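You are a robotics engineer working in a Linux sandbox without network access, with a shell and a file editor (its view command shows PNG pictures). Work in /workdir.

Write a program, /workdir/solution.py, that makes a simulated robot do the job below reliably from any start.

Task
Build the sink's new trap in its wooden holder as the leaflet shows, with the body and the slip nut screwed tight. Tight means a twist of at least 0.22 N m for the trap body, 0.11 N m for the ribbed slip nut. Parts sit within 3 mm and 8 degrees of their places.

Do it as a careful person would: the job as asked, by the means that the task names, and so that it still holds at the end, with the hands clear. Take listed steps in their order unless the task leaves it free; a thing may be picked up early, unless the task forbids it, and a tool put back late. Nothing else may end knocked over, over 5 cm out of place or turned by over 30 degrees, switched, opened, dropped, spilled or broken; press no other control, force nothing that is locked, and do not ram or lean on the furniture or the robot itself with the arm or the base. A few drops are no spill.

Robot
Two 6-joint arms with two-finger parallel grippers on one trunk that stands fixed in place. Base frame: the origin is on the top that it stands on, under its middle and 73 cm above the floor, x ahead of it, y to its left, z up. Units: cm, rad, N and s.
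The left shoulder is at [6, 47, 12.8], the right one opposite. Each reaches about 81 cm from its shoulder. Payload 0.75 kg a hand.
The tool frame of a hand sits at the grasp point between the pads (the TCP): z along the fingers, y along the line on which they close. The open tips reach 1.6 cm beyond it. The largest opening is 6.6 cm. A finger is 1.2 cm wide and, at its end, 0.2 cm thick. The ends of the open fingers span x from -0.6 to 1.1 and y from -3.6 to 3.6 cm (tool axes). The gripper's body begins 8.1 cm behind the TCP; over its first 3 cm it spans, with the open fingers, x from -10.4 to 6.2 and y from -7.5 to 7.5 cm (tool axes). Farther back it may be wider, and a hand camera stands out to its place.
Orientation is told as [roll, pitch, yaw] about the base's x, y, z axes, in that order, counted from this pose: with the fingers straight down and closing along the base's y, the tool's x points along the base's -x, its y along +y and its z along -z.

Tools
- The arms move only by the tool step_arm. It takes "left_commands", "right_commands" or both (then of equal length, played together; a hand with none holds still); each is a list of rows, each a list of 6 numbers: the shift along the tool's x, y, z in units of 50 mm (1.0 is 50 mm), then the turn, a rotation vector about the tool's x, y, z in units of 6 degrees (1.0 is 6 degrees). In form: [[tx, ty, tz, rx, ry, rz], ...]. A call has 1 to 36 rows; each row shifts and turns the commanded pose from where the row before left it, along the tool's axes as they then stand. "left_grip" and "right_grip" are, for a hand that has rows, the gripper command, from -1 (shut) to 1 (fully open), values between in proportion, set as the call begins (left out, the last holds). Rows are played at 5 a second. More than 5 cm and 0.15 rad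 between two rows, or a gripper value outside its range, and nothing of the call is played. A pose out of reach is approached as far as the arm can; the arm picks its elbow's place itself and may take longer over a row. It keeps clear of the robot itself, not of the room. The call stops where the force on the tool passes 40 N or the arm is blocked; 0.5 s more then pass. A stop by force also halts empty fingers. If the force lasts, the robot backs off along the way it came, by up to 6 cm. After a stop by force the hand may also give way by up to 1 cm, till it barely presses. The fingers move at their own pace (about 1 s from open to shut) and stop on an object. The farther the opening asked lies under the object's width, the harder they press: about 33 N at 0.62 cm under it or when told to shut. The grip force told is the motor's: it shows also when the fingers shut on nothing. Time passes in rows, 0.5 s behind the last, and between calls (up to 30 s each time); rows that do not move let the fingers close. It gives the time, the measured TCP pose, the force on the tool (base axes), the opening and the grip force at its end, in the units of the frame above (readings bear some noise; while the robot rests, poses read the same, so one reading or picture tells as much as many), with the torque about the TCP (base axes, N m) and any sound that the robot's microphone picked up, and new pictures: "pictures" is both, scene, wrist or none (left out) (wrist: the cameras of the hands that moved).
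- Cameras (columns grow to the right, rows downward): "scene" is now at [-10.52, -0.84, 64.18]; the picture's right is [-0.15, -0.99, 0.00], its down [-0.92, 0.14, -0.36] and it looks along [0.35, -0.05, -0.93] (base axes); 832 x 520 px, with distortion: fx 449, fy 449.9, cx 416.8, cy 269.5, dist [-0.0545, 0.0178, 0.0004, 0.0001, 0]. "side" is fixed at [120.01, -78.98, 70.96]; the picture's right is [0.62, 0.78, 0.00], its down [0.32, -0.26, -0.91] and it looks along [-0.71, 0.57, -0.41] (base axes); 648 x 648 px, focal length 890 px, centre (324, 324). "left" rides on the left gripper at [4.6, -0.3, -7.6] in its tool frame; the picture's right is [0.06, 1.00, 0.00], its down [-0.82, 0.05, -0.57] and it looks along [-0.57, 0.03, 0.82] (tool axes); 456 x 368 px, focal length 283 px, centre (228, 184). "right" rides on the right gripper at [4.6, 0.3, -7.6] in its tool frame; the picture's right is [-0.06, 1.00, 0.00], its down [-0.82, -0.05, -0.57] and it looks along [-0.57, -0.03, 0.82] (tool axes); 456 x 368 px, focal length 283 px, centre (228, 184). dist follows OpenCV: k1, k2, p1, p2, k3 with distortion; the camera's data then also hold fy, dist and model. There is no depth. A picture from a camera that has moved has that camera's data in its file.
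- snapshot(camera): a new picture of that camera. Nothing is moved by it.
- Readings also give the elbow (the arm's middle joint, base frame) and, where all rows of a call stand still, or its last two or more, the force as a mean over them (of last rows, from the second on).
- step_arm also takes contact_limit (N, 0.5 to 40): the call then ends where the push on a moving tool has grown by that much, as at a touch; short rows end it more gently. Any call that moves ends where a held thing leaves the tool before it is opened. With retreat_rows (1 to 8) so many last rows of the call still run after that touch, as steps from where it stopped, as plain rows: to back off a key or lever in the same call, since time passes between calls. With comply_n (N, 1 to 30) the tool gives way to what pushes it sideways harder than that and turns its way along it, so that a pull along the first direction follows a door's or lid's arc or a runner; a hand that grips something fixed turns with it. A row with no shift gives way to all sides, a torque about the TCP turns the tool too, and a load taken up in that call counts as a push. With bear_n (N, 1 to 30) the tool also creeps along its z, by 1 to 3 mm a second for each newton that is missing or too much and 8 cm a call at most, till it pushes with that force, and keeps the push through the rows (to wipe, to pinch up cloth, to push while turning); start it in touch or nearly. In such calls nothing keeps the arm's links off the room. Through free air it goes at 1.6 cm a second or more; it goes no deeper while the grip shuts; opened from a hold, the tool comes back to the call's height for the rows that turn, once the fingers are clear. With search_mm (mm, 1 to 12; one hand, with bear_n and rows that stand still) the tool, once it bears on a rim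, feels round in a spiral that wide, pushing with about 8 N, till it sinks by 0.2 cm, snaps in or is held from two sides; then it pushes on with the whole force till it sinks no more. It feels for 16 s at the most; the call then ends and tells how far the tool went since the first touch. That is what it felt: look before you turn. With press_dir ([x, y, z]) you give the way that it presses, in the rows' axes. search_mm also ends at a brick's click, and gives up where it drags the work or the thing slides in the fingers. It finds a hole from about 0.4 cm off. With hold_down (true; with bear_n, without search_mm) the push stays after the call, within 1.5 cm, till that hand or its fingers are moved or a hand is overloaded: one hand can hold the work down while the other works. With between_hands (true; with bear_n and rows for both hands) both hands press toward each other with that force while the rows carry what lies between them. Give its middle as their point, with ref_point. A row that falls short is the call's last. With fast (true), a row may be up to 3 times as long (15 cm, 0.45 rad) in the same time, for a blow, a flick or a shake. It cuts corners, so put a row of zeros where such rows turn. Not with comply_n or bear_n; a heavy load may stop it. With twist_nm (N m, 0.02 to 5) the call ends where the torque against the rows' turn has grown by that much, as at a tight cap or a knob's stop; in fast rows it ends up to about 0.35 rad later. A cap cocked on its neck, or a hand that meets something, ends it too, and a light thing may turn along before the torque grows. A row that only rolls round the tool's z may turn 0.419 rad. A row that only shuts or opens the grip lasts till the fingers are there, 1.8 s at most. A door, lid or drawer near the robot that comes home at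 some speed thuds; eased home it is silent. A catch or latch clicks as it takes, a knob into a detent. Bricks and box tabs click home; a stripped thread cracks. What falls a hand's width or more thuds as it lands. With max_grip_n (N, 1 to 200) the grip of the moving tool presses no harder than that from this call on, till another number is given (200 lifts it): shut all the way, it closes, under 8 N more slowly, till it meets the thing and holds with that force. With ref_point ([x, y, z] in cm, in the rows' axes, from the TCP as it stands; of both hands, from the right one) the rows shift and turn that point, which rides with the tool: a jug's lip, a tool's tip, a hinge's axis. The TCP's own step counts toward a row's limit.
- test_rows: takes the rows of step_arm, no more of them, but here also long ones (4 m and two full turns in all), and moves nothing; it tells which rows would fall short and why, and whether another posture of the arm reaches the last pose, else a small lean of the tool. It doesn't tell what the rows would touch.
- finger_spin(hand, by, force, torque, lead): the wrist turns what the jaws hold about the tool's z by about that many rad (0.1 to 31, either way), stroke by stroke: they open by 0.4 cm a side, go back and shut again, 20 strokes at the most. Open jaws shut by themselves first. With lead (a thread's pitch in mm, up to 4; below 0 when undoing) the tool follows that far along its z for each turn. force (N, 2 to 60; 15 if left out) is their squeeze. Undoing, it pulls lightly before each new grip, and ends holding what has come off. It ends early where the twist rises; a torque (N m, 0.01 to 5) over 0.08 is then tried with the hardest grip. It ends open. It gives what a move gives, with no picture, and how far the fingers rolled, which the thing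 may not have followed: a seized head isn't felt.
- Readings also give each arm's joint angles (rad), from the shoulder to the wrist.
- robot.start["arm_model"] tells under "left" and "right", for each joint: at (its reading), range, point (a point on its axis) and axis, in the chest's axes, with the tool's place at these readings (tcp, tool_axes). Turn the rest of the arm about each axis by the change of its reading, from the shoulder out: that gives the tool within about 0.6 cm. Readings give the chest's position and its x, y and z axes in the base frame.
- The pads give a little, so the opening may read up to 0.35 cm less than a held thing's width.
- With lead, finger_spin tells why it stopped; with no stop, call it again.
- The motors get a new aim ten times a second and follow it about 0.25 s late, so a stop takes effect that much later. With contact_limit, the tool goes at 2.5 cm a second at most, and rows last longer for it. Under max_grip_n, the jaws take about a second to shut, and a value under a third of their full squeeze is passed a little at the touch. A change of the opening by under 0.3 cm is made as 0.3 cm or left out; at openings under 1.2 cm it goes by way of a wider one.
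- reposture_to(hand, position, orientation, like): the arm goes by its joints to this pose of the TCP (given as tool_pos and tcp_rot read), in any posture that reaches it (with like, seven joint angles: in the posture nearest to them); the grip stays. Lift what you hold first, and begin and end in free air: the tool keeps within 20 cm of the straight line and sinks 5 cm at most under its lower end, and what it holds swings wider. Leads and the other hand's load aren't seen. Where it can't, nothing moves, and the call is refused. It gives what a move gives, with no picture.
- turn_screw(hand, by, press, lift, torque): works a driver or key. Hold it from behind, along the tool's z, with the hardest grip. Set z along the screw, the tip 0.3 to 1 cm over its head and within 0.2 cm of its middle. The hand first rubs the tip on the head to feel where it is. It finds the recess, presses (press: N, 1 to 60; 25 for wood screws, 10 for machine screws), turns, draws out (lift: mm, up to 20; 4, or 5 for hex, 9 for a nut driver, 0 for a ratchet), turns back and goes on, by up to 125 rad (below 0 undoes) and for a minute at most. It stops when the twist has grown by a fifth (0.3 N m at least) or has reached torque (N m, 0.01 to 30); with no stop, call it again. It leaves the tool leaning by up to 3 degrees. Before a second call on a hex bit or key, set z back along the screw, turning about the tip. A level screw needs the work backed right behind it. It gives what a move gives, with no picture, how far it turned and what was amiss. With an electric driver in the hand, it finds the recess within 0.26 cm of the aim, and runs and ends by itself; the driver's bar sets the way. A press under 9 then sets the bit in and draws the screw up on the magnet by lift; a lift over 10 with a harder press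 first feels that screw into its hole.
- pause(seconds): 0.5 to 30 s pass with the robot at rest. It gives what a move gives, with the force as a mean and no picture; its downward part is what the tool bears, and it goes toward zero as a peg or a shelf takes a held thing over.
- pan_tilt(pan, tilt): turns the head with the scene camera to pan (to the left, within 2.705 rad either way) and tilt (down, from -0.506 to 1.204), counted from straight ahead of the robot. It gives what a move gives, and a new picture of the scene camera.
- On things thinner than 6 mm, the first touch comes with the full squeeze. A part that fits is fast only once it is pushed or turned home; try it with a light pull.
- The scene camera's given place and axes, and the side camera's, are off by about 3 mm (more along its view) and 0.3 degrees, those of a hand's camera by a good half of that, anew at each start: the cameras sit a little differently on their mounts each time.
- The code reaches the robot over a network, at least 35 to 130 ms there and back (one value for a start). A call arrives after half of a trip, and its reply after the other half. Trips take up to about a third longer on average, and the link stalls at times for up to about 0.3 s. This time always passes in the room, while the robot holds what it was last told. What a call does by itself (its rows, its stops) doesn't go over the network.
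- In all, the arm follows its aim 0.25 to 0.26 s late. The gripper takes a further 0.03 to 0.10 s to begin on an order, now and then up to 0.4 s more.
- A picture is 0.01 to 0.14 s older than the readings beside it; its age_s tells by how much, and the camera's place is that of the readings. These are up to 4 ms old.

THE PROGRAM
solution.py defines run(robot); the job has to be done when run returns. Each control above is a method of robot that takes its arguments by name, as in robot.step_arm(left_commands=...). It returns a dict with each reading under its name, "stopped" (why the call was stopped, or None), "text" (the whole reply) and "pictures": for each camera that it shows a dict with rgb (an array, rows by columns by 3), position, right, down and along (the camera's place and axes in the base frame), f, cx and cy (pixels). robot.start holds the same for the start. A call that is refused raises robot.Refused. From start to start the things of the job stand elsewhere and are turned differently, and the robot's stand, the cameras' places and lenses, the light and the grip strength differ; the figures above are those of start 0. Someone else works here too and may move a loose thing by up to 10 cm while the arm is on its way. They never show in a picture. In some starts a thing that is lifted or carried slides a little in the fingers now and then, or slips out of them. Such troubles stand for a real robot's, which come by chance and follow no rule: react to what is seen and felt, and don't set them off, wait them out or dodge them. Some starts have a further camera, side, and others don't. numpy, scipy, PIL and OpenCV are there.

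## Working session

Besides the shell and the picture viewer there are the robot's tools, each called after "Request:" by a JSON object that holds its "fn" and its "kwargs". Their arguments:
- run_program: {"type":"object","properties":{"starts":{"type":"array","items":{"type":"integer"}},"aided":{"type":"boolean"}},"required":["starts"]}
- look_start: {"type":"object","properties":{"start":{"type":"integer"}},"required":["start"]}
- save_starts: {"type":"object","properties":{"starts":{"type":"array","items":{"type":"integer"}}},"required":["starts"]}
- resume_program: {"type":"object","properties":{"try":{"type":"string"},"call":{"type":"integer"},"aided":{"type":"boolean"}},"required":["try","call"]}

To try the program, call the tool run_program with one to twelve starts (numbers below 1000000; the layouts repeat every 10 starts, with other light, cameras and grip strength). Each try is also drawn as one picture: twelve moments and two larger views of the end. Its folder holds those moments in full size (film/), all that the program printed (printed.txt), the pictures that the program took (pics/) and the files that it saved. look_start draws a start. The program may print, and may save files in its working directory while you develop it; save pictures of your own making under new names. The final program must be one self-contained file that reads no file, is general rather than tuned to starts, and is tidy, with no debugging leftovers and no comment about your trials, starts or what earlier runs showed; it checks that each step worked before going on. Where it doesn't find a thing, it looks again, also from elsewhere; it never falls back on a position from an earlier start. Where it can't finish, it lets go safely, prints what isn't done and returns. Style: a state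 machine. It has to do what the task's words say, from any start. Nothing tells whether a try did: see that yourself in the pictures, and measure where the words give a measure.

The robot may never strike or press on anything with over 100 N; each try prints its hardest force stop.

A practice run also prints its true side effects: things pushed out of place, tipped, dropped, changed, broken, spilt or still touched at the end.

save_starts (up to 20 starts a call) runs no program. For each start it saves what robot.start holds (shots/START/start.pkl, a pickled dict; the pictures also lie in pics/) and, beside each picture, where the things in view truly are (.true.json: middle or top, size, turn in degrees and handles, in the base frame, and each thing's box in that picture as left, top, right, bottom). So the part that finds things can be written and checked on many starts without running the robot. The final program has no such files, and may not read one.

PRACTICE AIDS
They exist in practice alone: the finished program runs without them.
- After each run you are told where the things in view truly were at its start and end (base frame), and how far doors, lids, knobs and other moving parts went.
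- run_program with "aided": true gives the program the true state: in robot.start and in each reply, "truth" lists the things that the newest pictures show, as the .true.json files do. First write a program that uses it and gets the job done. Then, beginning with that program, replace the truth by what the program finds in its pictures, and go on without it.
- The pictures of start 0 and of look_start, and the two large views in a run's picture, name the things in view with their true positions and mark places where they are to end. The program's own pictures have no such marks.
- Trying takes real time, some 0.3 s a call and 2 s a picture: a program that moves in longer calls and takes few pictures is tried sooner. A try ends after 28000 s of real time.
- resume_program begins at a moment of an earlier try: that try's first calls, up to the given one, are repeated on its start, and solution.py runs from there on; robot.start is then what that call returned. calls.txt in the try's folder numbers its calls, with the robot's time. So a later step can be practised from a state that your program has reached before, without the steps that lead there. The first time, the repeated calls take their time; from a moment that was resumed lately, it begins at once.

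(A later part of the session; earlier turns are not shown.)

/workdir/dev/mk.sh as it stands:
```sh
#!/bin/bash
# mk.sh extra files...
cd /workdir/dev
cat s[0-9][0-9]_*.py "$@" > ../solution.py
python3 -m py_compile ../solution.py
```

```bash
cd /workdir/dev; cat s35_fit.py s40_hand.py
```

```text
class Fit:
    """Moves a camera and some bodies, each within its doubt, till the bodies' edges lie on the picture's."""

    EDGE_NOISE = 0.8

    def __init__(self, view, bodies, others=()):
        self.view, self.others = view, list(bodies) + list(others)
        self.bodies = []
        for body in bodies:
            body.support, body.seen = 0.0, len(view.outline(body, self.others)[0])
            if body.seen >= 8:
                self.bodies.append(body)
        self.movers = [view] + self.bodies
        self.origins = [mover.frame for mover in self.movers]
        self.root = np.linalg.cholesky(block_diag(*[mover.doubt for mover in self.movers]))
        self.state = np.zeros(len(self.root))
        self.information = np.eye(len(self.root))

    def place(self, state):
        self.state = state
        for mover, origin, twist in zip(self.movers, self.origins, (self.root @ state).reshape(-1, 6)):
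            mover.frame = nudged(origin, twist)

    def edges(self, spacing):
        """Pixels and normals of all edges in sight, how the pixels go with the state, and whose they are."""
        view, found = self.view, []
        for index, body in enumerate(self.bodies, 1):
            points, tangents = view.outline(body, self.others, spacing)
            pixels, normals = view.trace(body.frame, points, tangents)
            world = carry(body.frame, points)
            flow = np.stack([view.project(world + 1e-3 * axis) - pixels for axis in np.eye(3)], -1) * 1e3
            slopes = np.zeros((len(points), 2, len(self.root)))
            slopes[..., :6] = -np.concatenate([flow, np.cross((world - view.eye)[:, None], flow)], -1)
            slopes[..., 6 * index:6 * index + 6] = np.concatenate(
                [flow, np.cross((world - body.frame[:3, 3])[:, None], flow)], -1)
            found.append((pixels, normals, slopes @ self.root, np.full(len(points), index)))
        return [np.concatenate(column) for column in zip(*found)]

    def search(self, ways=3, most=40000):
        """Tries a grid along the ways in which the edges are most in doubt; returns the best match."""
        if not self.bodies:
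            return 0.0
        pixels, normals, slopes, _ = self.edges(7.0)
        if len(pixels) < 4:
            return 0.0
        across = (slopes * normals[..., None]).sum(1)
        _, sizes, ways_of = np.linalg.svd(across / math.sqrt(len(pixels)), full_matrices=False)
        sizes, ways_of = sizes[:ways], ways_of[:ways]
        counts = np.floor(3 * sizes / 1.1)
        counts = np.floor(counts / max(1.0, (np.prod(2 * counts + 1) / most) ** (1 / ways)))
        axes = [np.linspace(-3, 3, int(2 * count + 1)) if count else [0.0] for count in counts]
        grid = np.array(list(itertools.product(*axes)))
        flows = (slopes @ ways_of.T).transpose(2, 0, 1).astype(np.float32)
        scores = np.concatenate([self.view.match(pixels + np.tensordot(part, flows, 1), normals)
                                 for part in np.array_split(grid, 1 + len(grid) * len(pixels) // 500000)])
        self.place(self.state + grid[np.argmax(scores - 0.003 * (grid ** 2).sum(1))] @ ways_of)
        return float(scores.max())

    def refine(self, reaches=(4.0, 3.0, 2.0, 1.5, 1.5)):
        for reach in reaches if self.bodies else ():
            pixels, normals, slopes, owners = self.edges(4.0)
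            if len(pixels) < 4:
                return
            offsets, strengths = self.view.find_edges(pixels, normals, reach)
            across = (slopes * normals[..., None]).sum(1)
            step = np.zeros(len(self.state))
            for _ in range(4):
                misses = offsets - across @ step
                weights = strengths / (1 + (misses / (0.3 * reach)) ** 2) ** 2 / self.EDGE_NOISE ** 2
                self.information = across.T @ (across * weights[:, None]) + np.eye(len(step))
                step = np.linalg.solve(self.information, across.T @ (weights * offsets) - self.state)
            self.place(self.state + step)
            found = (strengths > 0) & (np.abs(offsets - across @ step) < 0.7)
            for index, body in enumerate(self.bodies, 1):
                body.seen = int((owners == index).sum())
                body.support = float(found[owners == index].sum()) / max(body.seen, 1)

    def solve(self):
        """Returns the share of the edges that were found."""
        self.search()
        self.refine()
        return sum(body.support * body.seen for body in self.bodies) / max(1, sum(body.seen for body in self.bodies))

    def keep(self):
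        doubt = self.root @ np.linalg.solve(self.information, self.root.T)
        for index, mover in enumerate(self.movers):
            mover.doubt = doubt[6 * index:6 * index + 6, 6 * index:6 * index + 6] + spread()

    def undo(self):
        self.place(np.zeros(len(self.state)))


# ---------------------------------------------------------------- the hands

FULL_OPENING = 6.6
STILL = [0.0] * 6
TURN_WEIGHT = np.array([1.0, 1.0, 1.0, 20.0, 20.0, 20.0])


class Arm:
    """The joint chain of one arm."""

    def __init__(self, start, side):
        model = start["arm_model"][side]
        chest = pose(start["chest position"], np.array(start["chest axes"], float).T)
        self.used = [index for index, axis in enumerate(model["axis"]) if norm(axis) > 0.5]
        self.axes = unit(np.array(model["axis"], float)[self.used] @ chest[:3, :3].T)
        self.points = carry(chest, np.array(model["point"], float)[self.used])
        self.zero = np.array(model["at"], float)[self.used]
        self.tool = chest @ pose(model["tcp"], np.array(model["tool_axes"], float).T)
        self.shoulder = self.points[1]
        self.length = norm(self.points[2] - self.points[1]) + norm(self.points[4] - self.points[2])
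        self.wrist_to_tool = norm(self.tool[:3, 3] - self.points[4])

    def forward(self, joints):
        """The tool's pose, and its twist for a turn of each joint."""
        frame, axes, points = np.eye(4), [], []
        for axis, point, angle in zip(self.axes, self.points, joints - self.zero):
            axes.append(frame[:3, :3] @ axis)
            points.append(carry(frame, point))
            rotation = turn(axis * angle)
            frame = frame @ pose(point - rotation @ point, rotation)
        frame = frame @ self.tool
        return frame, np.hstack([np.cross(axes, frame[:3, 3] - points), axes]).T

    def joints_for(self, target):
        joints = self.zero.copy()
        joints[0] += self.axes[0, 2] * wrap(self.bearing(target[:3, 3]) - self.bearing(self.tool[:3, 3]))
        joints[5] += np.sign(self.axes[5, 2]) * (self.roll(target) - self.roll(self.tool))
        for _ in range(30):
            frame, slopes = self.forward(joints)
            slopes, miss = slopes * TURN_WEIGHT[:, None], twist_between(frame, target) * TURN_WEIGHT
            if norm(miss) < 2e-3:
                break
            step = np.linalg.solve(slopes.T @ slopes + 0.5 * np.eye(6), slopes.T @ miss)
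            joints += step / max(1.0, 2.5 * np.abs(step).max())
        return joints

    def bearing(self, position):
        return math.atan2(position[1] - self.shoulder[1], position[0] - self.shoulder[0])

    def roll(self, frame):
        """How far the hand is turned from pointing away from the shoulder."""
        return wrap(heading(frame) + math.pi - self.bearing(frame[:3, 3]))

    def upright(self, position, roll):
        return pose(position, about_z(self.bearing(position) + roll) @ FINGERS_DOWN)

    def spare_reach(self, tool):
        return self.length - norm(tool[:3, 3] - tool[:3, 2] * self.wrist_to_tool - self.shoulder)

    def between(self, first, last, shares):
        """Poses on the straight way between two, with the wrist rolling the way that its joint allows."""
        rolls = self.roll(first), self.roll(last)
        leans = [turn_vector(self.upright(end[:3, 3], roll)[:3, :3].T @ end[:3, :3])
                 for end, roll in zip((first, last), rolls)]
        return [self.upright(first[:3, 3] * (1 - share) + last[:3, 3] * share, rolls[0] * (1 - share) + rolls[1] * share)
                @ pose(axes=turn(leans[0] * (1 - share) + leans[1] * share)) for share in shares]


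class Hand:
    """A hand, with a running estimate of where it truly is.

    The estimate's state: an offset for each joint, a shift of the whole arm, and a twist that holds only near here.
    """

    NEAR_HERE = spread(0.13, 0.13, 0.005, 0.005)
    SLACK = np.array([0.0035, 0.0, 0.005, 0.0, 0.0, 0.0])

    def __init__(self, robot, side):
        self.robot, self.side, self.arm = robot, side, Arm(robot.start, side)
        self.error = np.zeros(15)
        self.doubt = block_diag(np.eye(6) * 0.035 ** 2, np.diag([0.3, 0.3, 0.15]) ** 2, self.NEAR_HERE)
        self.held, self.reading, self.calibrated = None, None, False
        self.taken_up = np.zeros(6)
        self.read(robot.start)
        self.aim = self.reading
        self.camera = View(robot.start["pictures"][side])
        self.mount = inverse(self.reading) @ self.camera.frame
        self.free_push = [0.0]

    def read(self, reply):
        side, before = self.side, self.reading
        self.reading = pose(reply[side + "_tool_pos"],
                            Rotation.from_euler("xyz", reply[side + "_tcp_rot"]).as_matrix() @ FINGERS_DOWN)
        self.joints = np.array(reply[side + "_joint angles"], float)[self.arm.used]
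        self.opening = reply[side + "_width"]
        self.push, self.twist = reply[side + "_wrist_force"][2], reply[side + "_ft_torque"][2]
        if before is not None:
            moved = twist_between(before, self.reading)
            lasting = np.r_[np.ones(9), np.full(6, math.exp(-(norm(moved[:3]) + 5 * norm(moved[3:])) / 60))]
            self.error *= lasting
            self.doubt *= np.outer(lasting, lasting)
            self.doubt[9:, 9:] += (1 - lasting[-1] ** 2) * self.NEAR_HERE
        return reply

    def extra(self):
        return self.error[9:] + np.r_[self.error[6:9], 0, 0, 0]

    @property
    def pose(self):
        as_read, truly = (self.arm.forward(self.joints + offsets)[0] for offsets in (0.0, self.error[:6]))
        return nudged(self.reading @ inverse(as_read) @ truly, self.extra())

    def reading_for(self, target):
        """What the readings are to tell when the tool truly is at the target."""
        target = nudged(target, -self.extra())
        joints = self.arm.joints_for(target)
        truly, as_read = (self.arm.forward(joints - offsets)[0] for offsets in (0.0, self.error[:6]))
        return target @ inverse(truly) @ as_read

    # ---- seeing

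    def picture(self):
        """A new view from the hand's camera, in the tool's frame."""
        view = View(self.robot.snapshot(camera=self.side)["pictures"][self.side])
        view.frame = self.mount
        return view

    def fingers(self):
        return Body("fingers", [finger_shape(self.opening)[1]], np.eye(4))

    def find_mount(self):
        """Tells from the open, empty fingers where the camera sits."""
        view = self.picture()
        view.doubt = spread(0.18, 0.18)
        if Fit(view, [Body("fingers", [finger_shape(self.opening)[0]], np.eye(4))]).solve() < 0.6:
            return False
        self.mount = view.frame
        return True

    def carry_view(self, view, tool):
        """Puts a view of the hand's camera into the room, for this pose of the tool."""
        view.riders = [Body(body.name, body.pieces, inverse(self.mount) @ body.frame)
                       for body in (self.fingers(), self.held) if body]
        view.frame = tool @ self.mount
        return view

    def set_in_room(self, view):
        """Moves a view from the tool's frame to the room's, and returns how its pose goes with the state."""
        tool = self.pose
        self.carry_view(view, tool)
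        slopes = np.hstack([self.arm.forward(self.joints + self.error[:6])[1], np.eye(6, 3), np.eye(6)])
        slopes = lever(view.eye - tool[:3, 3]) @ slopes
        view.doubt = slopes @ self.doubt @ slopes.T + spread(0.01, 0.01, 0.0005, 0.0005)
        return slopes

    def learn(self, view, slopes, prior):
        """Takes over what a fit has found of the camera's pose."""
        gain = self.doubt @ slopes.T @ np.linalg.inv(prior)
        self.doubt -= gain @ (prior - view.doubt) @ gain.T
        self.doubt = (self.doubt + self.doubt.T) / 2
        for _ in range(3):
            self.error += gain @ twist_between(self.pose @ self.mount, view.frame)

    # ---- moving

    def can_go(self, *targets):
        """Asks the robot whether it would get through these poses."""
        aims = [self.aim]
        for target in targets:
            aims += self.arm.between(aims[-1], self.reading_for(target), np.linspace(0.2, 1, 5))
        reply = self.robot.test_rows(**{self.side + "_commands": self.rows_through(aims[1:])})
        return not reply.get(self.side + " hand would fall short")

    def call(self, rows, opening=None, **options):
        if opening is not None:
            options[self.side + "_grip"] = min(1.0, 2 * opening / FULL_OPENING - 1)
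        reply = self.read(self.robot.step_arm(**{self.side + "_commands": rows}, **options))
        if reply["stopped"]:
            self.aim = self.reading
        return reply

    def open(self, opening=FULL_OPENING):
        self.call([STILL] * 4, opening, max_grip_n=200)

    def shut(self, force):
        self.call([STILL] * 6, 0.0, max_grip_n=force)

    def rows_through(self, aims):
        steps = [inverse(before) @ after for before, after in zip([self.aim] + aims, aims)]
        return [np.r_[step[:3, 3] / 5, turn_vector(step[:3, :3]) / math.radians(6)].tolist() for step in steps]

    def play(self, aims, **options):
        """Goes through these commanded poses; returns why it was stopped, if it was."""
        for first in range(0, len(aims), 36):
            part = aims[first:first + 36]
            rows = self.rows_through(part)
            steps = [twist_between(before, after) for before, after in zip([self.aim] + part, part)]
            self.aim = part[-1]
            stopped = self.call(rows, **options)["stopped"]
            for step in steps[-8:]:
                self.taken_up = np.clip(self.taken_up + self.joint_step(step), -self.SLACK, self.SLACK)
            if stopped:
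                return stopped
        return None

    def way(self, first, last, pace):
        """Commanded poses from one to another, easing in and out, at most pace cm apart."""
        coarse = self.arm.between(first, last, np.linspace(0, 1, 9))
        turning = max(norm(twist_between(a, b)[3:]) for a, b in zip(coarse, coarse[1:])) * 8
        count = max(1, math.ceil(1.8 * max(norm(last[:3, 3] - first[:3, 3]) / pace, turning / 0.135)))
        shares = np.arange(1, count + 1) / count
        return self.arm.between(first, last, shares - 0.125 * np.sin(2 * math.pi * shares))

    def move(self, *targets, pace=4.5, **options):
        """Takes the tool truly through these poses, to within the joints' give."""
        aims = [self.aim]
        for target in targets:
            aims += self.way(aims[-1], self.reading_for(target), pace)
        return self.play(aims[1:] + aims[-1:], **options)

    def joint_step(self, twist):
        slopes = self.arm.forward(self.joints + self.error[:6])[1] * TURN_WEIGHT[:, None]
        return np.linalg.solve(slopes.T @ slopes + 0.05 * np.eye(6), slopes.T @ (twist * TURN_WEIGHT))

    def shift(self, twist, pace=0.35, **options):
        """Moves the tool by a small twist; a joint that has to reverse gets its slack on top."""
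        step = self.joint_step(np.asarray(twist, float))
        step += np.where(np.abs(step) > 0.001, self.SLACK * np.sign(step) - self.taken_up, 0.0)
        joints = self.arm.joints_for(self.aim)
        before, after = (self.arm.forward(joints + change)[0] for change in (0.0, step))
        aims = self.way(self.aim, self.aim @ inverse(before) @ after, pace)
        return self.play(aims, **options)

    def miss(self, target):
        """The shift that is left to the target, taken at the held part's foot if there is one."""
        foot = self.held.frame if self.held else np.eye(4)
        return (target @ foot - self.pose @ foot)[:3, 3]

    def sink(self, target, step, turning=False):
        """One step down that also puts the tool sideways right. The wrist's joints are too coarse for fine turns."""
        twist = twist_between(self.pose, target)
        if not turning and norm(twist[3:]) < 0.03:
            twist = np.r_[self.miss(target), 0.0, 0.0, 0.0]
        return self.shift(np.r_[0.75 * twist[:2], -step, 0.75 * twist[3:]])

    def extra_push(self):
        """How much harder the hand is pushed up than in a free descent."""
        return self.push - float(np.median(self.free_push[-5:]))

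    def lower_to(self, target, within=0.06):
        """Comes straight down to the target in shrinking steps, so that no joint has to reverse on the way.

        Returns whether the way was free.
        """
        for count in range(12):
            miss = self.miss(target)
            left, lined_up = -miss[2], norm(miss[:2]) < within
            if left < (0.12 if lined_up else -0.1):
                break
            step = 0.6 * left if left > 0.6 or not lined_up else left
            if self.sink(target, min(2.0, max(0.1, step)), turning=left > 0.8) or count and self.extra_push() > 7:
                return False
            self.free_push.append(self.push)
        return True

    def land(self, target, ledges=()):
        """Feels its way down the target's axis till it meets something; returns how high over the target that is.

        It takes short steps at the target and at the heights of the ledges.
        """
        above = -self.miss(target)[2]
        while above > -0.45:
            step = 0.25 if min(abs(above - ledge - 0.1) for ledge in (0.0, *ledges)) < 0.7 else 0.55
            aim = pose(target[:3, 3] + self.axis_of(target) * max(0.0, above - step), target[:3, :3])
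            stopped = self.shift([0, 0, -0.15, 0, 0, 0]) if self.extra_push() > 2.5 else self.sink(aim, step)
            before, above = above, -self.miss(target)[2]
            if stopped or self.extra_push() > (4.5 if before - above < 0.08 else 9.0):
                break
            if self.extra_push() < 1.5:
                self.free_push.append(self.push)
        return above

    def axis_of(self, tool):
        """The held part's axis, upward, for this pose of the tool."""
        return (tool @ self.held.frame)[:3, 2] if self.held else UP

    def rise(self, height):
        return self.move(raised(self.pose, height), pace=2.5)

    def spin(self, angle):
        """Rolls the free hand fast, clockwise as seen from above."""
        count = max(1, math.ceil(abs(angle) / 0.4))
        return self.play([self.aim @ pose(axes=about_z(angle * row / count)) for row in range(1, count + 1)])

    def roll_by(self, angle, sideways=(0.0, 0.0), down=0.0, speed=0.14, **options):
        """Rolls the hand clockwise, seen from above, at so many rad a row."""
        count = max(1, math.ceil(abs(angle) / speed))
        joints = self.arm.joints_for(self.aim)
        step = self.joint_step(np.r_[sideways, -down, 0.0, 0.0, 0.0])
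        step[5] -= angle * np.sign(self.arm.axes[5, 2])
        origin = self.aim @ inverse(self.arm.forward(joints)[0])
        return self.play([origin @ self.arm.forward(joints + step * row / count)[0] for row in range(1, count + 1)], **options)
```

```bash
cd /workdir/dev; cat s50_scene.py s60_bench.py s70_plan.py
```

```text
# ---------------------------------------------------------------- finding things


def lattice(xs, ys, step):
    x, y = np.meshgrid(np.arange(xs[0], xs[1] + 1e-6, step), np.arange(ys[0], ys[1] + 1e-6, step), indexing="ij")
    return np.stack([x, y, np.zeros_like(x)], -1)


def disc(radius):
    return cv2.getStructuringElement(cv2.MORPH_ELLIPSE, (2 * radius + 1, 2 * radius + 1))


class Scan:
    """Looks through one view for things on the table, by their colours and edges."""

    STEP = 0.5
    GRID = lattice((-35, 65), (-75, 75), STEP)

    def __init__(self, view):
        self.view = view
        middle = self.GRID[(np.abs(self.GRID - (14, 0, 0)) < (15, 40, 1)).all(-1)]
        shades = np.log(view.smooth + 6)
        shades -= np.median(view.sample(shades, view.project(middle[view.sees(middle)])), axis=0)
        warm, red, light = shades[..., 0] - shades[..., 2], shades[..., 0] - shades[..., 1], shades.mean(2)
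        table = (np.abs(warm) < 0.17) & (light > -0.7)
        reddish = (red > 0.35) & (red > 0.65 * warm)
        masks = {"table": table, "red": reddish, "wood": (warm > 0.55) & (red > 0.2) & ~reddish,
                 "dark": (light < cv2.blur(light, (15, 15)) - 0.15) & (light < -0.15) & ~reddish, "pale": ~table & (warm <= 0.55), "paper": ~table & (light > -0.4)}
        self.masks = {name: mask.astype(np.float32) for name, mask in masks.items()}

    def share(self, colour, points):
        return self.view.sample(self.masks[colour], self.view.project(points)) * self.view.shows(points)

    def patches(self, colour, height, closing, opening):
        """The outlines of this colour's patches, as if they lay at that height."""
        mask = (self.share(colour, self.GRID + UP * height) > 0.5).astype(np.uint8)
        mask = cv2.morphologyEx(cv2.morphologyEx(mask, cv2.MORPH_CLOSE, disc(closing)), cv2.MORPH_OPEN, disc(opening))
        lines = cv2.findContours(mask, cv2.RETR_EXTERNAL, cv2.CHAIN_APPROX_SIMPLE)[0]
        return [self.GRID[line[:, 0, 1], line[:, 0, 0], :2].astype(np.float32) for line in lines]

    def table_outline(self):
        return planes_round(np.vstack([patch for patch in self.patches("table", 0.0, 1, 5)
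                                       if cv2.contourArea(patch) > 30]).astype(float))

    def leaflet(self, table):
        """Its bottom edge is a long line with table before it and paper behind."""
        blue = self.share("table", self.GRID)
        paper = self.share("paper", self.GRID) * (distance(table, self.GRID[..., :2]) < -2) - blue
        best, found = 0.12, None
        for yaw in np.radians(np.arange(0, 360, 3)):
            along, across, _ = np.moveaxis(lattice((-22, 22), (-22, 22), self.STEP) @ about_z(yaw), -1, 0)
            strips = [(np.abs(along - side) < 1.25) & (np.abs(across) < 21) for side in (1.25, -1.25)]
            behind, before = (cv2.filter2D(mask.astype(np.float32), -1, strip / strip.sum())
                              for mask, strip in zip((paper, blue), strips))
            score = behind * before * (self.GRID @ about_z(yaw)[:, 0] > 0)
            if score.max() > best:
                best = score.max()
                found = Body("leaflet", SHAPES["leaflet"], pose(self.GRID.reshape(-1, 3)[score.argmax()], about_z(yaw)))
        return found

    def wooden(self, name, table, least_area, most_area, long_axis):
        """The wooden thing of this size whose edges fit best."""
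        found = []
        for patch in self.patches("wood", 0.8, 2, 1):
            if least_area < cv2.contourArea(cv2.convexHull(patch)) < most_area and distance(table, patch).max() < 1:
                middle, size, angle = cv2.minAreaRect(patch)
                yaw = math.radians(angle) + (size[0] < size[1]) * math.pi / 2 - long_axis
                body = Body(name, SHAPES[name], pose(middle + (0,), about_z(yaw)), spread(0.5, yaw=0.06))
                Fit(self.view, [body]).solve()
                found.append(body)
        return max(found, key=lambda body: body.support * min(body.seen, 40), default=None)

    def spots(self, colour, height, table, known):
        """Places where something of this colour shows with some table round it."""
        points = self.GRID + UP * height
        free = (distance(table, self.GRID[..., :2]) < 0) & self.view.shows(points)
        free[free] = self.view.sees(points[free], known)
        inner = cv2.blur(self.share(colour, points) * free, (7, 7))
        around = cv2.blur(self.share("table", points), (25, 25))
        return self.GRID[::5, ::5][((inner > 0.08) & (around > 0.25))[::5, ::5]]

    def covers(self, bodies, known):
        """For poses of a part at one spot, from 0 to 1: it has the right colour, which ends where the part does."""
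        part = PARTS[bodies[0].name]
        middle = self.view.project(carry(bodies[0].frame, UP * part.height / 2))
        points = lattice((-9, 9), (-9, 9), 0.25) + self.view.on_level(middle, 0.0)[0]
        flat = points.reshape(-1, 3)
        shares, in_sight = self.share(part.colour, points), self.view.sees(flat, known).reshape(points.shape[:2])
        scores = []
        for body in bodies:
            inside = body.hides(flat, self.view.eye).reshape(in_sight.shape)
            near, band = (cv2.dilate(inside.astype(np.uint8), disc(width)) > 0 for width in (1, 5))
            cover, spill = (shares[where & in_sight].sum() / max(1, where.sum()) for where in (inside, band & ~near))
            scores.append(cover * (1 - spill))
        return np.array(scores)

    def candidates(self, name, lies, table, known):
        """The likeliest poses of a part, as (likeness, body); lies are its poses about the origin to choose from."""
        part, trials, found = PARTS[name], [], []
        for spot in self.spots(part.colour, carry(lies[0], UP * part.height / 2)[2], table, known):
            body = Body(name, SHAPES[name], pose(spot) @ lies[0], spread(0.55))
            trials.append((Fit(self.view, [body], known).search(2), body))
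        for _, first in sorted(trials, key=lambda trial: -trial[0]):
            if len(found) < 8 and all(norm(first.frame[:3, 3] - body.frame[:3, 3]) > 1.0 for _, body in found):
                doubt = spread(0.15, yaw=0.12 * (len(lies) > 1))
                turned = [Body(name, first.pieces, first.frame @ inverse(lies[0]) @ lie, doubt) for lie in lies]
                covers = self.covers(turned, known)
                body = turned[int(covers.argmax())]
                Fit(self.view, [body], known).solve()
                found.append((body.support * covers.max(), body))
        return found


# ---------------------------------------------------------------- what is known of the table


class Bench:
    """Where the things are, kept up to date from the pictures."""

    def __init__(self, arms):
        self.fixed = [Body("pole", SHAPES["pole"], pose())]
        self.fixed += [Body("arm foot", SHAPES["arm foot"], pose(arm.shoulder * (1, 1, 0))) for arm in arms]
        self.things = {}
        self.stack = []
        self.table = None
        self.refuted = []

    def bodies(self, but=()):
        return [body for name, body in self.things.items() if name not in but] + self.fixed

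    def axis(self, height):
        return self.things["holder"].frame[:3, 3] + UP * height

    def clearance(self, points, but=()):
        return min(body.clearance(points) for body in self.bodies(but))

    def loosen(self, name, height=None):
        """Allows for a stacked part having been touched: it may lean about the pocket, or about its own foot."""
        body = self.things[name]
        if height is not None:
            body.frame = pose(self.axis(height), about_z(heading(body.frame)))
        swing = lever(UP * (body.frame[2, 3] - 1.0))
        body.doubt = (swing @ spread(tilt=0.02) @ swing.T
                      + spread(0.07, 0.08, 0.03 if name == "seal" else 0.015, 0.15 * (name == "body")))

    # ---- with the head's camera, or any other, from afar

    def find_fixtures(self, view):
        scan = Scan(view)
        self.table = scan.table_outline()
        leaflet = scan.leaflet(self.table)
        if leaflet:
            self.fixed = [body for body in self.fixed if body.name != "leaflet"] + [leaflet]
        holder = scan.wooden("holder", self.table, 110, 260, 0.0)
        if holder and sighted(holder):
            holder.doubt = spread()
            self.things["holder"] = holder

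    def lies(self, name):
        """The ways in which a part may stand, each as a list of poses about the origin."""
        if name == "body":
            return [[pose(axes=about_z(yaw)) for yaw in np.arange(24) * math.pi / 12]]
        return [[pose(UP * REST_HEIGHT)]] if name == "seal" else [[pose()]]

    def find_parts(self, view, names):
        """Looks for these parts on the table, and takes the clearest sightings first."""
        scan = Scan(view)
        if "seal" in names:
            rest = scan.wooden("rest", self.table, 12, 50, math.pi / 2)
            if rest and rest.support > 0.35:
                rest.doubt = spread(0.35, yaw=0.03)
                self.things["rest"] = rest
        for least in (0.45, 0.12):
            found = [sighting for name in names if name not in self.things for lies in self.lies(name)
                     for sighting in scan.candidates(name, lies, self.table, self.bodies(but=("rest",)))]
            for likeness, body in sorted(found, key=lambda sighting: -sighting[0]):
                if likeness > least and body.name not in self.things and self.may_be_there(body):
                    body.doubt = spread(0.4, yaw=0.15 * (body.name == "body"))
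                    self.things[body.name] = body

    def may_be_there(self, body):
        spot = body.frame[:3, 3]
        return (self.clearance(carry(body.frame, body.corners), but=("rest", "holder")) > -0.7
                and distance(self.table, spot[:2]) < -1
                and all(name != body.name or norm(spot - where) > 2.0 for name, where in self.refuted))

    # ---- with a hand's camera

    def look(self, hand):
        """Takes a picture and fits to it the held part, the hand's pose and the things. Returns the view."""
        view = hand.picture()
        if hand.held:
            self.refit(view, hand.held, [hand.fingers()], spread(0.1, 0.1, 0.02), spread(0.45, 0.45, 0.1))
        slopes = hand.set_in_room(view)
        start, prior = view.frame, view.doubt
        fit = Fit(view, list(self.things.values()), self.fixed)
        fit.solve()
        doubtful = [body for body in fit.bodies if not sighted(body)]
        if doubtful:
            found = view.frame if len(doubtful) < len(fit.bodies) else start
            fit.undo()
            view.frame, view.doubt = found, spread()
            lost = [body for body in doubtful if not self.sought_nearby(view, body)]
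            view.frame, view.doubt = start, prior
            fit = Fit(view, [body for body in fit.bodies if body not in lost], lost + self.fixed)
        if (fit.solve() if doubtful else 1.0) > 0.42 and fit.bodies:
            fit.keep()
            hand.learn(view, slopes, prior)
        else:
            fit.undo()
        return view

    def sought_nearby(self, view, body):
        if body.seen < 40 or body.name == "holder":
            return False
        wider = spread(0.25, 0.1, 0.03) if body.name in self.stack else spread(0.45)
        return self.refit(view, body, self.bodies(), wider, keep=False)

    @staticmethod
    def refit(view, body, others, *extras, keep=True):
        """Fits one body with more and more doubt, till it is sighted; otherwise it stays as it was."""
        doubt = body.doubt
        for extra in extras:
            body.doubt = doubt + extra
            fit = Fit(view, [body], others)
            fit.solve()
            if sighted(body):
                if keep:
                    fit.keep()
                return True
            fit.undo()
        body.doubt = doubt
        return False

    def read_yaw(self, view, name, period):
        """Finds how a part is turned from its one piece that is not round."""
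        body = self.things[name]
        others = self.bodies()
        turned = [Body(name, body.pieces[1:], body.frame @ pose(axes=about_z(yaw)), spread(0.03, yaw=0.03))
                  for yaw in np.arange(0, period, period / 24)]
        others = [other for other in others if other is not body] + [Body(name, body.pieces[:1], body.frame)]
        view.doubt = spread()
        best = max(turned, key=lambda piece: Fit(view, [piece], others).search())
        Fit(view, [best], others).refine()
        if best.support > 0.5 and best.seen >= 12:
            body.frame = pose(body.frame[:3, 3], best.frame[:3, :3])
            return True
        return False


# ---------------------------------------------------------------- planning


class Grip:
    """A way to take a part: the tool's axes, and its offset from the part's origin."""

    def __init__(self, body, axes, offset, opening):
        self.body, self.axes, self.offset, self.opening = body, axes, offset, opening

    def pose(self, above=0.0):
        return pose(self.body.frame[:3, 3] + self.offset + UP * above, self.axes)


class Planner:
    """Chooses poses and ways on which a hand and its load keep clear of everything."""

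    ROLLS = np.arange(-5, 6) * 0.5
    MOST_ROLL = 2.8
    HOVER = 6.5

    def __init__(self, bench):
        self.bench = bench

    def room(self, hand, tools, opening=None, but=()):
        """The least clearance at these poses of the tool; below zero if one of them is out of reach."""
        points = hand_points(hand.opening if opening is None else opening)
        if hand.held:
            points = np.vstack([points, carry(hand.held.frame, hand.held.corners)])
        if any(hand.arm.spare_reach(tool) < 1.0 or abs(hand.arm.roll(tool)) > self.MOST_ROLL for tool in tools):
            return -1.0
        return self.bench.clearance(np.vstack([carry(tool, points) for tool in tools]), but)

    def route(self, hand, goal, start=None):
        """The shortest way to the goal with room enough, as a list of poses, or None."""
        arm, start = hand.arm, hand.pose if start is None else start
        ends = [start[:3, 3], goal[:3, 3]]
        rolls = [arm.roll(start), arm.roll(goal)]
        wanted = min(2.0, 0.85 * min(self.room(hand, [start]), self.room(hand, [goal])))
        heights = (12.0, 17.0, 22.0, 27.0)
        overs = [[arm.upright(np.r_[end[:2], max(height, end[2])], roll) for height in heights]
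                 for end, roll in zip(ends, rolls)]
        middles = [arm.upright(spot + UP * height, roll) for spot in lattice((6, 30), (-30, 30), 6.0).reshape(-1, 3)
                   for height in heights for roll in {0.0, rolls[1]}]
        ways = [[]] + [[via] for via in overs[0] + overs[1] + middles] + [list(pair) for pair in zip(*overs)]
        ways += [[overs[0][0], via, overs[1][0]] for via in middles]

        def length(way):
            return sum(norm(b[:3, 3] - a[:3, 3]) + 2.0 for a, b in zip([start] + way, way + [goal]))

        def is_clear(a, b):
            count = int(norm(b[:3, 3] - a[:3, 3]) / 2 + abs(arm.roll(b) - arm.roll(a)) * 4) + 2
            return self.room(hand, arm.between(a, b, np.linspace(0, 1, count)[1:])) >= wanted

        for way in sorted(ways, key=length):
            if wanted > 0 and all(self.room(hand, [via]) >= wanted for via in way):
                if all(is_clear(a, b) for a, b in zip([start] + way, way + [goal])):
                    return way + [goal]
        return None

    def best_of(self, hand, options, least=0.4):
        """Of (score, room, poses, choice), the best choice that the hand can get to and through."""
        for _, room, poses, choice in sorted((option for option in options if option[1] > least),
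                                             key=lambda option: -option[0])[:6]:
            way = self.route(hand, poses[0])
            if way and hand.can_go(*way, *poses[1:]):
                return choice
        return None

    def grips(self, hand, body):
        part, spot = PARTS[body.name], body.frame[:3, 3]
        turns = [hand.arm.upright(spot, roll)[:3, :3] for roll in self.ROLLS]
        if body.name != "seal":
            return [Grip(body, axes, UP * part.grip - axes[:, 0] * (0.05 if part.twist else 0.3), FULL_OPENING)
                    for axes in turns]
        rest = self.bench.things.get("rest")
        if spot[2] > REST_HEIGHT / 2 and rest:
            turns = [about_z(heading(rest.frame) + side * math.pi / 2) @ FINGERS_DOWN for side in (-1, 1)]
        lift = UP * max(part.grip, 1.62 - spot[2])
        return [Grip(body, axes, lift - axes[:, :2] @ (0.35, side * SEAL_WALL), 1.4) for axes in turns for side in (-1, 1)]

    def grip_options(self, hand, body):
        options = []
        for grip in self.grips(hand, body):
            poses = [grip.pose(self.HOVER), grip.pose(self.HOVER / 2), grip.pose()]
            room = self.room(hand, poses, grip.opening, but=(body.name, "rest" if body.name == "seal" else None))
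            options.append((min(room, 2.5) - 0.4 * abs(hand.arm.roll(poses[0])), room, [poses[0], poses[-1]], grip))
        return options

    def grip_for(self, hand, body):
        return self.best_of(hand, self.grip_options(hand, body), least=0.25)

    def putting_options(self, hand, seat, above, but=()):
        """Ways to bring the held part down onto a seat, each with the turn about the seat's axis as its choice."""
        options = []
        for yaw in np.arange(12) * math.pi / 6:
            if hand.held.name != "cup" or seat[2, 3] < 0.3 or abs(wrap(yaw, math.pi / 3)) < 0.01:
                tool = seat @ pose(axes=about_z(yaw)) @ inverse(hand.held.frame)
                room = self.room(hand, [raised(tool, above), raised(tool, above / 2), tool], but=but)
                options.append((min(room, 2.5) - 0.6 * abs(hand.arm.roll(tool)), room, [raised(tool, above), tool],
                                pose(axes=about_z(yaw))))
        return options

    def free_spot(self, hand, taker):
        """A roomy place on the table for the held part, where the taker can pick it up, as the part's pose."""
        name, options = hand.held.name, []
        spots = lattice((-6, 36), (-36, 36), 3.0).reshape(-1, 3)
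        spots = [spot for spot in spots if distance(self.bench.table, spot[:2]) < -5 and all(
            2.0 < each.arm.spare_reach(each.arm.upright(spot + UP * (PARTS[name].grip + self.HOVER), 0.0))
            and norm((spot - each.arm.shoulder)[:2]) > 22 for each in (hand, taker))]
        rooms = [self.bench.clearance(circle(12) * 6.0 + spot + UP * 0.3) for spot in spots]
        for index in np.argsort([0.03 * norm(spot - self.bench.axis(0)) - room for spot, room in zip(spots, rooms)])[:8]:
            seat = pose(spots[index])
            held, hand.held = hand.held, None
            taking = max(option[1] for option in self.grip_options(taker, Body(name, held.pieces, seat)))
            hand.held = held
            options += [(score + rooms[index] + min(taking, 2.5), min(room, taking), poses, seat @ turned)
                        for score, room, poses, turned in self.putting_options(hand, seat, 4.0)]
        return self.best_of(hand, options, least=0.8)

    def viewpoint(self, hand, body, back, over, roll=0.0):
        """A pose for the tool, about so far back from the body and over its foot, from which its camera sees it well."""
        options = []
        for turned, farther in itertools.product(self.ROLLS, (0.0, 3.0, 6.0, 10.0, 14.0)):
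            tool = hand.arm.upright(body.frame[:3, 3] + UP * (over + 0.5 * farther), turned)
            tool[:3, 3] += tool[:3, 0] * (back + farther)
            room = self.room(hand, [tool])
            if room > 2.0:
                view = hand.carry_view(copy.copy(hand.camera), tool)
                edges = carry(body.frame, body.edges(view.eye, 1.0)[0])
                seen = view.sees(edges, self.bench.bodies(but=(body.name,))).mean()
                options.append((4 * seen - abs(turned - roll) - 0.15 * farther, room, [tool], tool))
        return self.best_of(hand, options)

    def stroke(self, hand, spot):
        """The longest run of wrist rolls with room for them at this spot, from its first to its last."""
        rolls = np.arange(2.4, -2.41, -0.2)
        clear = [self.room(hand, [hand.arm.upright(spot, roll + beyond) for beyond in (0.1, -0.3)], FULL_OPENING,
                           but=self.bench.stack) > 1.0 for roll in rolls]
        runs = [[roll for roll, _ in run] for free, run in itertools.groupby(zip(rolls, clear), lambda pair: pair[1]) if free]
        run = max(runs, key=len, default=[0.4, -0.4])
        return run[0], run[-1]
```

```bash
cd /workdir/dev; cat s80_job.py; cat lib.py mont.py
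```

```text
# ---------------------------------------------------------------- the job


class Setback(Exception):
    """A step did not go as meant."""


class Job:
    """The state machine: each state is a method that returns the next state."""

    MOST_SETBACKS = 8

    def __init__(self, robot):
        self.robot = robot
        self.hands = [Hand(robot, side) for side in ("left", "right")]
        self.bench = Bench([hand.arm for hand in self.hands])
        self.planner = Planner(self.bench)
        self.todo = list(PARTS)
        self.setbacks = collections.Counter()
        self.hand, self.grip = self.hands[0], None
        self.turned, self.idle_twists = 0.0, []

    def run(self):
        state = self.survey
        while state:
            state = self.attempt(state)

    def attempt(self, state):
        try:
            return state()
        except (Setback, self.robot.Refused) as reason:
            print("setback while at %s (%s): %s" % (state.__name__, self.name, reason))
            self.setbacks[self.name] += 1
            return None if state == self.finish else self.recover

    @property
    def name(self):
        return self.todo[0] if self.todo else "end"

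    @property
    def part(self):
        return PARTS[self.name]

    # ---- helpers

    def travel(self, hand, goal):
        way = self.planner.route(hand, goal)
        if way is None:
            raise Setback("no clear way")
        stopped = hand.move(*way)
        if stopped:
            raise Setback(stopped)

    def park(self, hand):
        side = np.sign(hand.arm.shoulder[1])
        spots = [hand.arm.upright(np.array([x, side * y, 26.0]), 0.0) for x, y in ((24, 36), (20, 30), (14, 26))]
        spot = max(spots, key=lambda spot: min(3.0, self.planner.room(hand, [spot])))
        if norm(hand.miss(spot)) > 3.0:
            self.travel(hand, spot)

    def take_turn(self, hand):
        """Makes this the working hand; the first time, it learns from the holder where it truly is."""
        for other in self.hands:
            if other is not hand:
                self.park(other)
        self.hand = hand
        if hand.calibrated:
            return
        holder, mounted, sightings = self.bench.things["holder"], False, 0
        for back, over, roll in ((7, 17, 0.0), (5, 12, 1.0), (5, 14, -1.0), (9, 15, 0.5), (9, 20, -0.5)):
            mounted = mounted or hand.find_mount()
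            self.look_at(holder, back, over, roll)
            sightings += sighted(holder)
            if sightings == 3:
                hand.calibrated = True
                return
        raise Setback("the hand's camera does not find the holder")

    def look_at(self, body, back, over, roll=0.0):
        spot = self.planner.viewpoint(self.hand, body, back, over, roll)
        if spot is None:
            raise Setback("no place from which to see the " + body.name)
        self.travel(self.hand, spot)
        return self.bench.look(self.hand)

    def head_view(self, pan):
        view = View(self.robot.pan_tilt(pan=pan, tilt=1.15)["pictures"]["scene"])
        if "holder" in self.bench.things:
            view.doubt = spread(0.3, 0.3, 0.005, 0.005)
            known = [Body(body.name, body.pieces, body.frame, body.doubt) for body in self.bench.things.values()]
            fit = Fit(view, known, self.bench.fixed)
            if fit.solve() < 0.35:
                fit.undo()
            view.doubt = spread()
        return view

    def builds(self, hand):
        """Whether this hand reaches well enough to put the part in its place."""
        over = self.bench.axis(self.part.mouth + self.part.grip + 3.0)
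        nearest = min(self.hands, key=lambda each: norm(over - each.arm.shoulder))
        return hand is nearest or hand.arm.spare_reach(hand.arm.upright(over, 0.0)) > 4.0

    def confirm(self, body):
        self.bench.look(self.hand)
        if not sighted(body):
            del self.bench.things[body.name]
            self.bench.refuted.append((body.name, body.frame[:3, 3]))
            raise Setback("it is not where it was seen")

    def grasp(self, force):
        hand = self.hand
        hand.shut(force)
        hand.held = self.bench.things.pop(self.name)
        hand.held.frame = inverse(hand.pose) @ hand.held.frame
        hand.held.doubt = spread(0.12, 0.08, 0.02)
        if self.name != "seal":
            hand.held.frame[1, 3] = 0.0
        self.feel_hold()

    def feel_hold(self):
        hand = self.hand
        if hand.opening < max(0.12, self.part.width - 1.2):
            hand.held = None
            raise Setback("the fingers are empty")

    def see_hold(self):
        self.feel_hold()
        self.bench.look(self.hand)
        if not sighted(self.hand.held):
            raise Setback("the held part is not seen as expected")

    def release(self):
        hand, body = self.hand, self.hand.held
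        body.frame, hand.held = hand.pose @ body.frame, None
        body.doubt = spread(0.2, yaw=0.08 * (body.name == "body"))
        self.bench.things[body.name] = body
        hand.open(1.3 if body.name == "seal" else FULL_OPENING)
        return body

    def rise_clear(self):
        """Goes straight up till the hand and its load are free of what stands round them."""
        hand = self.hand
        for height in np.arange(0.0, 16.0, 1.5):
            higher = raised(hand.pose, height + 1.5)
            lowest = carry(hand.pose, carry(hand.held.frame, hand.held.corners) if hand.held else [(0, 0, 1.6)])[:, 2].min()
            if hand.arm.spare_reach(higher) < 1.5 or (
                    lowest + height > 3.0 and self.planner.room(hand, [raised(hand.pose, height)]) > 2.0):
                break
        if height:
            hand.rise(height)

    # ---- states

    def survey(self):
        self.bench.find_fixtures(View(self.robot.start["pictures"]["scene"]))
        for hand in self.hands:
            self.park(hand)
        for pan in (0.0, 0.7, -0.7):
            view = View(self.robot.pan_tilt(pan=pan, tilt=1.15)["pictures"]["scene"])
            self.bench.find_fixtures(view)
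            if "holder" in self.bench.things:
                self.bench.find_parts(view, self.todo)
                return self.choose
        raise Setback("the holder is not found")

    def choose(self):
        """Takes on the next part, with a hand that can place it if there is one."""
        if not self.todo:
            return self.finish
        if any(name not in self.bench.things for name in self.todo[:1]):
            return self.find
        body = self.bench.things[self.name]
        for hand in sorted(self.hands, key=lambda hand: (not self.builds(hand), hand is not self.hand)):
            if max(option[1] for option in self.planner.grip_options(hand, body)) > 0.25:
                self.take_turn(hand)
                self.grip = self.planner.grip_for(hand, body)
                if self.grip:
                    return self.pick
        del self.bench.things[self.name]
        raise Setback("no hand can get at it")

    def find(self):
        for hand in self.hands:
            self.park(hand)
        for pan in (0.0, 0.8, -0.8):
            self.bench.find_parts(self.head_view(pan), [name for name in self.todo if name not in self.bench.things])
            if self.name in self.bench.things:
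                return self.choose
        self.bench.refuted.clear()
        raise Setback("it is not found")

    def pick(self):
        hand, grip, body = self.hand, self.grip, self.grip.body
        hand.open(grip.opening)
        if self.name == "cup":
            for roll in (0.0, 1.0, -1.0):
                view = self.look_at(body, 7.0, 9.0, roll)
                if sighted(body) and self.bench.read_yaw(view, "cup", math.pi / 3):
                    break
        self.travel(hand, grip.pose(self.planner.HOVER))
        for above in (3.0, 0.0):
            self.confirm(body)
            if not hand.lower_to(grip.pose(above), within=0.1):
                raise Setback("the fingers met something")
        self.confirm(body)
        self.grasp(self.part.force)
        hand.rise(self.planner.HOVER)
        self.see_hold()
        return self.place if self.builds(hand) else self.set_down

    def set_down(self):
        """Puts the held part on a free spot of the table, within reach of a hand that can place it."""
        hand = self.hand
        seat = self.planner.free_spot(hand, max(self.hands, key=lambda each: (self.builds(each), each is hand)))
        if seat is None:
            raise Setback("no free spot on the table")
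        self.travel(hand, raised(seat, 4.0) @ inverse(hand.held.frame))
        self.feel_hold()
        self.bench.look(hand)
        hand.lower_to(raised(seat, 0.8) @ inverse(hand.held.frame), within=0.3)
        hand.land(seat @ inverse(hand.held.frame))
        body = self.release()
        body.frame = pose(body.frame[:3, 3] * (1, 1, 0), about_z(heading(body.frame)))
        hand.rise(self.planner.HOVER)
        self.confirm(body)
        return self.choose

    def place(self):
        hand, part, bench = self.hand, self.part, self.bench
        guide, mouth = bench.things[part.on], part.mouth - part.lands

        def seat(above=0.0):
            return guide.frame @ pose(UP * (part.lands - guide.frame[2, 3] + above))

        turned = self.planner.best_of(hand, self.planner.putting_options(hand, seat(), mouth + 3.0, bench.stack + ["holder"]))
        if turned is None:
            raise Setback("no room to put it in place")

        def tool(above=0.0):
            return seat(above) @ turned @ inverse(hand.held.frame)

        self.travel(hand, tool(mouth + 3.0))
        self.see_hold()
        hand.lower_to(tool(mouth + 0.7))
        self.see_hold()
        left = hand.land(tool(), ledges=(mouth,))
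        self.feel_hold()
        if left > (0.18 if part.twist and mouth < 1 else 0.35):
            raise Setback("it sticks %.1f mm above its seat" % (10 * left))
        bench.stack.append(self.name)
        self.turned, self.idle_twists = 0.0, []
        return self.screw if part.twist else self.check

    def screw(self):
        """One stroke of the wrist, down the thread."""
        hand, part = self.hand, self.part
        last = self.planner.stroke(hand, hand.pose[:3, 3])[1]
        while hand.arm.roll(hand.pose) - last > 0.1:
            angle = min(1.2, hand.arm.roll(hand.pose) - last)
            foot = (hand.pose @ hand.held.frame)[:3, 3]
            stopped = hand.roll_by(angle, 0.5 * (self.bench.axis(0) - foot)[:2], THREAD_LEAD * angle / (2 * math.pi),
                                   0.07 if foot[2] < part.home + 0.3 else 0.14, twist_nm=0.2)
            self.turned += angle
            if not stopped and hand.twist < self.idle_twist() + 0.15:
                self.idle_twists.append(hand.twist)
            elif self.tighten():
                return self.check
        if self.turned > 45:
            raise Setback("the thread does not take")
        return self.regrip

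    def idle_twist(self):
        return float(np.median(self.idle_twists)) if self.idle_twists else 0.2

    def tighten(self):
        """Turns on in small steps till the twist, less the wrist's own friction, is well over what tight means."""
        most = 0.0
        for _ in range(16):
            self.hand.roll_by(0.025)
            most = max(most, self.hand.twist - self.idle_twist())
            if most > 0.33:
                break
        print("%s: twist %.2f N m" % (self.name, most))
        return most > self.part.twist + 0.04

    def regrip(self):
        hand, part = self.hand, self.part
        body = self.release()
        self.bench.loosen(self.name, body.frame[2, 3])
        hand.rise(1.5)
        first = self.planner.stroke(hand, hand.pose[:3, 3])[0]
        hand.spin(hand.arm.roll(hand.pose) - first)
        self.bench.look(hand)
        spot = carry(body.frame, UP * part.grip)
        if not hand.lower_to(hand.arm.upright(spot, first), within=0.1):
            raise Setback("the fingers met something")
        self.grasp(200 if self.name == "body" else 16)
        return self.screw

    def seated(self, name):
        body, part = self.bench.things[name], PARTS[name]
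        off = body.frame[:3, 3] - self.bench.axis(part.home)
        slack = 0.6 if name == "seal" else 0.25
        return sighted(body) and norm(off[:2]) < 0.35 and abs(off[2]) < slack and lean(body.frame) < 0.12 + slack / 4

    def check(self):
        """Lets go, and sees whether the part sits where it should."""
        hand, bench = self.hand, self.bench
        body = self.release() if hand.held else bench.things[self.name]
        bench.loosen(self.name, self.part.home)
        for name in bench.stack[:-1]:
            bench.loosen(name)
        self.rise_clear()
        bench.look(hand)
        for roll in (0.0, 1.0, -1.0):
            if self.seated(self.name):
                self.todo.pop(0)
                return self.choose
            bench.loosen(self.name, self.part.home)
            self.look_at(body, 8.0, self.part.height + 7.0, roll)
        bench.stack.remove(self.name)
        del bench.things[self.name]
        raise Setback("it does not sit in its place")

    def recover(self):
        if self.setbacks[self.name] > self.MOST_SETBACKS:
            return self.finish
        if "holder" not in self.bench.things:
            return self.survey
        hand = self.hand
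        if hand.held:
            self.feel_hold()
        self.rise_clear()
        if not hand.held:
            return self.choose
        for name in self.bench.stack:
            self.bench.loosen(name)
        return self.place if self.builds(hand) and self.setbacks[self.name] % 3 else self.set_down

    def finish(self):
        for name in self.todo:
            print("not done:", name)
        for hand in self.hands:
            self.hand = hand
            hand.open()
            hand.held = None
            self.rise_clear()
            self.park(hand)
        return None


def run(robot):
    Job(robot).run()
import os,glob,pickle,json
for _f in sorted(glob.glob('/workdir/dev/s[0-9][0-9]_*.py')): exec(compile(open(_f).read(),_f,'exec'))
os.chdir('/workdir/v'); exec(open('/workdir/dev/dev0.py').read())
def load(n):
    st=pickle.load(open('/workdir/shots/%d/start.pkl'%n,'rb')); T={t['name']:t for t in json.load(open('/workdir/shots/%d/pics/000_scene.true.json'%n))['things']}
    return st,{NAMES.get(k,k):t for k,t in T.items()}
import sys; sys.path.insert(0,'/workdir/dev')
from mont import mont
def tool_frame(r,h): return pose(r[h+'_tool_pos'],Rotation.from_euler('xyz',r[h+'_tcp_rot']).as_matrix()@FINGERS_DOWN)
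import sys, cv2, numpy as np
def mont(ims, out, cols=3, scale=1.0, labels=None):
    ims=[cv2.resize(i,None,fx=scale,fy=scale,interpolation=cv2.INTER_CUBIC if scale>1 else cv2.INTER_AREA) if scale!=1 else i.copy() for i in ims]
    h=max(i.shape[0] for i in ims); w=max(i.shape[1] for i in ims)
    rows=(len(ims)+cols-1)//cols
    M=np.zeros((rows*h,cols*w,3),np.uint8)
    for k,i in enumerate(ims):
        if labels: cv2.putText(i,str(labels[k]),(4,i.shape[0]-6),cv2.FONT_HERSHEY_SIMPLEX,0.5,(0,255,255),1)
        M[k//cols*h:k//cols*h+i.shape[0],k%cols*w:k%cols*w+i.shape[1]]=i
    cv2.imwrite(out,M)
if __name__=='__main__':
    out,cols,scale=sys.argv[1],int(sys.argv[2]),float(sys.argv[3])
    fs=sys.argv[4:]
    mont([cv2.imread(f) for f in fs],out,cols,scale,[f.split('/')[-1] for f in fs])
```

```bash
cd /workdir/dev; sed -i "s/^def say.*/def say(*a): _f.write(' '.join(str(x) for x in a)+'\\\\n'); _f.flush()/" dev0.py; grep -n "def say" dev0.py; ./mk.sh dev0.py dev1.py
```

```text
5:def say(*a): _f.write(' '.join(str(x) for x in a)+'\n'); _f.flush()
```

Request:
{"fn": "run_program", "kwargs": {"starts": [4], "aided": true}}

```text
start 4: the program ran to its end; ended at 559 s after 392 calls; force stops 0; side effects: none; picture: runs/026_start4/film.png
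truly, at the start (base frame, cm): trap cup middle [8.4, 10.6, 3.0], turned -116.0 degrees; black seal middle [10.4, 25.3, 1.4], turned -89.0 degrees; inlet pipe middle [0.0, -10.3, 3.8], turned -172.0 degrees; red washer middle [22.6, -21.1, 0.4], turned 119.0 degrees; steel waste fitting middle [13.4, -16.0, 2.0], turned -144.0 degrees; trap body middle [-3.3, 12.9, 3.4], turned -121.0 degrees; ribbed slip nut middle [2.0, -31.0, 1.2], turned 101.0 degrees; trap leaflet middle [39.4, -2.7, 13.3], turned -89.0 degrees
truly, at the end (base frame, cm): trap cup middle [11.0, 0.0, 3.6], turned -93.0 degrees; black seal middle [6.5, 5.7, 1.2], turned -146.0 degrees; inlet pipe middle [11.0, 0.0, 14.0], turned -127.0 degrees; red washer middle [11.0, 0.0, 12.8], turned 72.0 degrees; steel waste fitting middle [11.0, 0.0, 18.1], turned -127.0 degrees; trap body middle [9.9, 0.7, 9.0], turned 149.0 degrees; ribbed slip nut middle [11.0, 0.0, 12.4], turned 64.0 degrees; seal rest middle [10.4, 25.3, 0.6], turned -89.0 degrees; trap leaflet middle [39.4, -2.7, 13.3], turned -89.0 degrees
setback while at place (body): it sticks 2.0 mm above its seat
body: twist 0.38 N m
nut: twist 0.38 N m
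```

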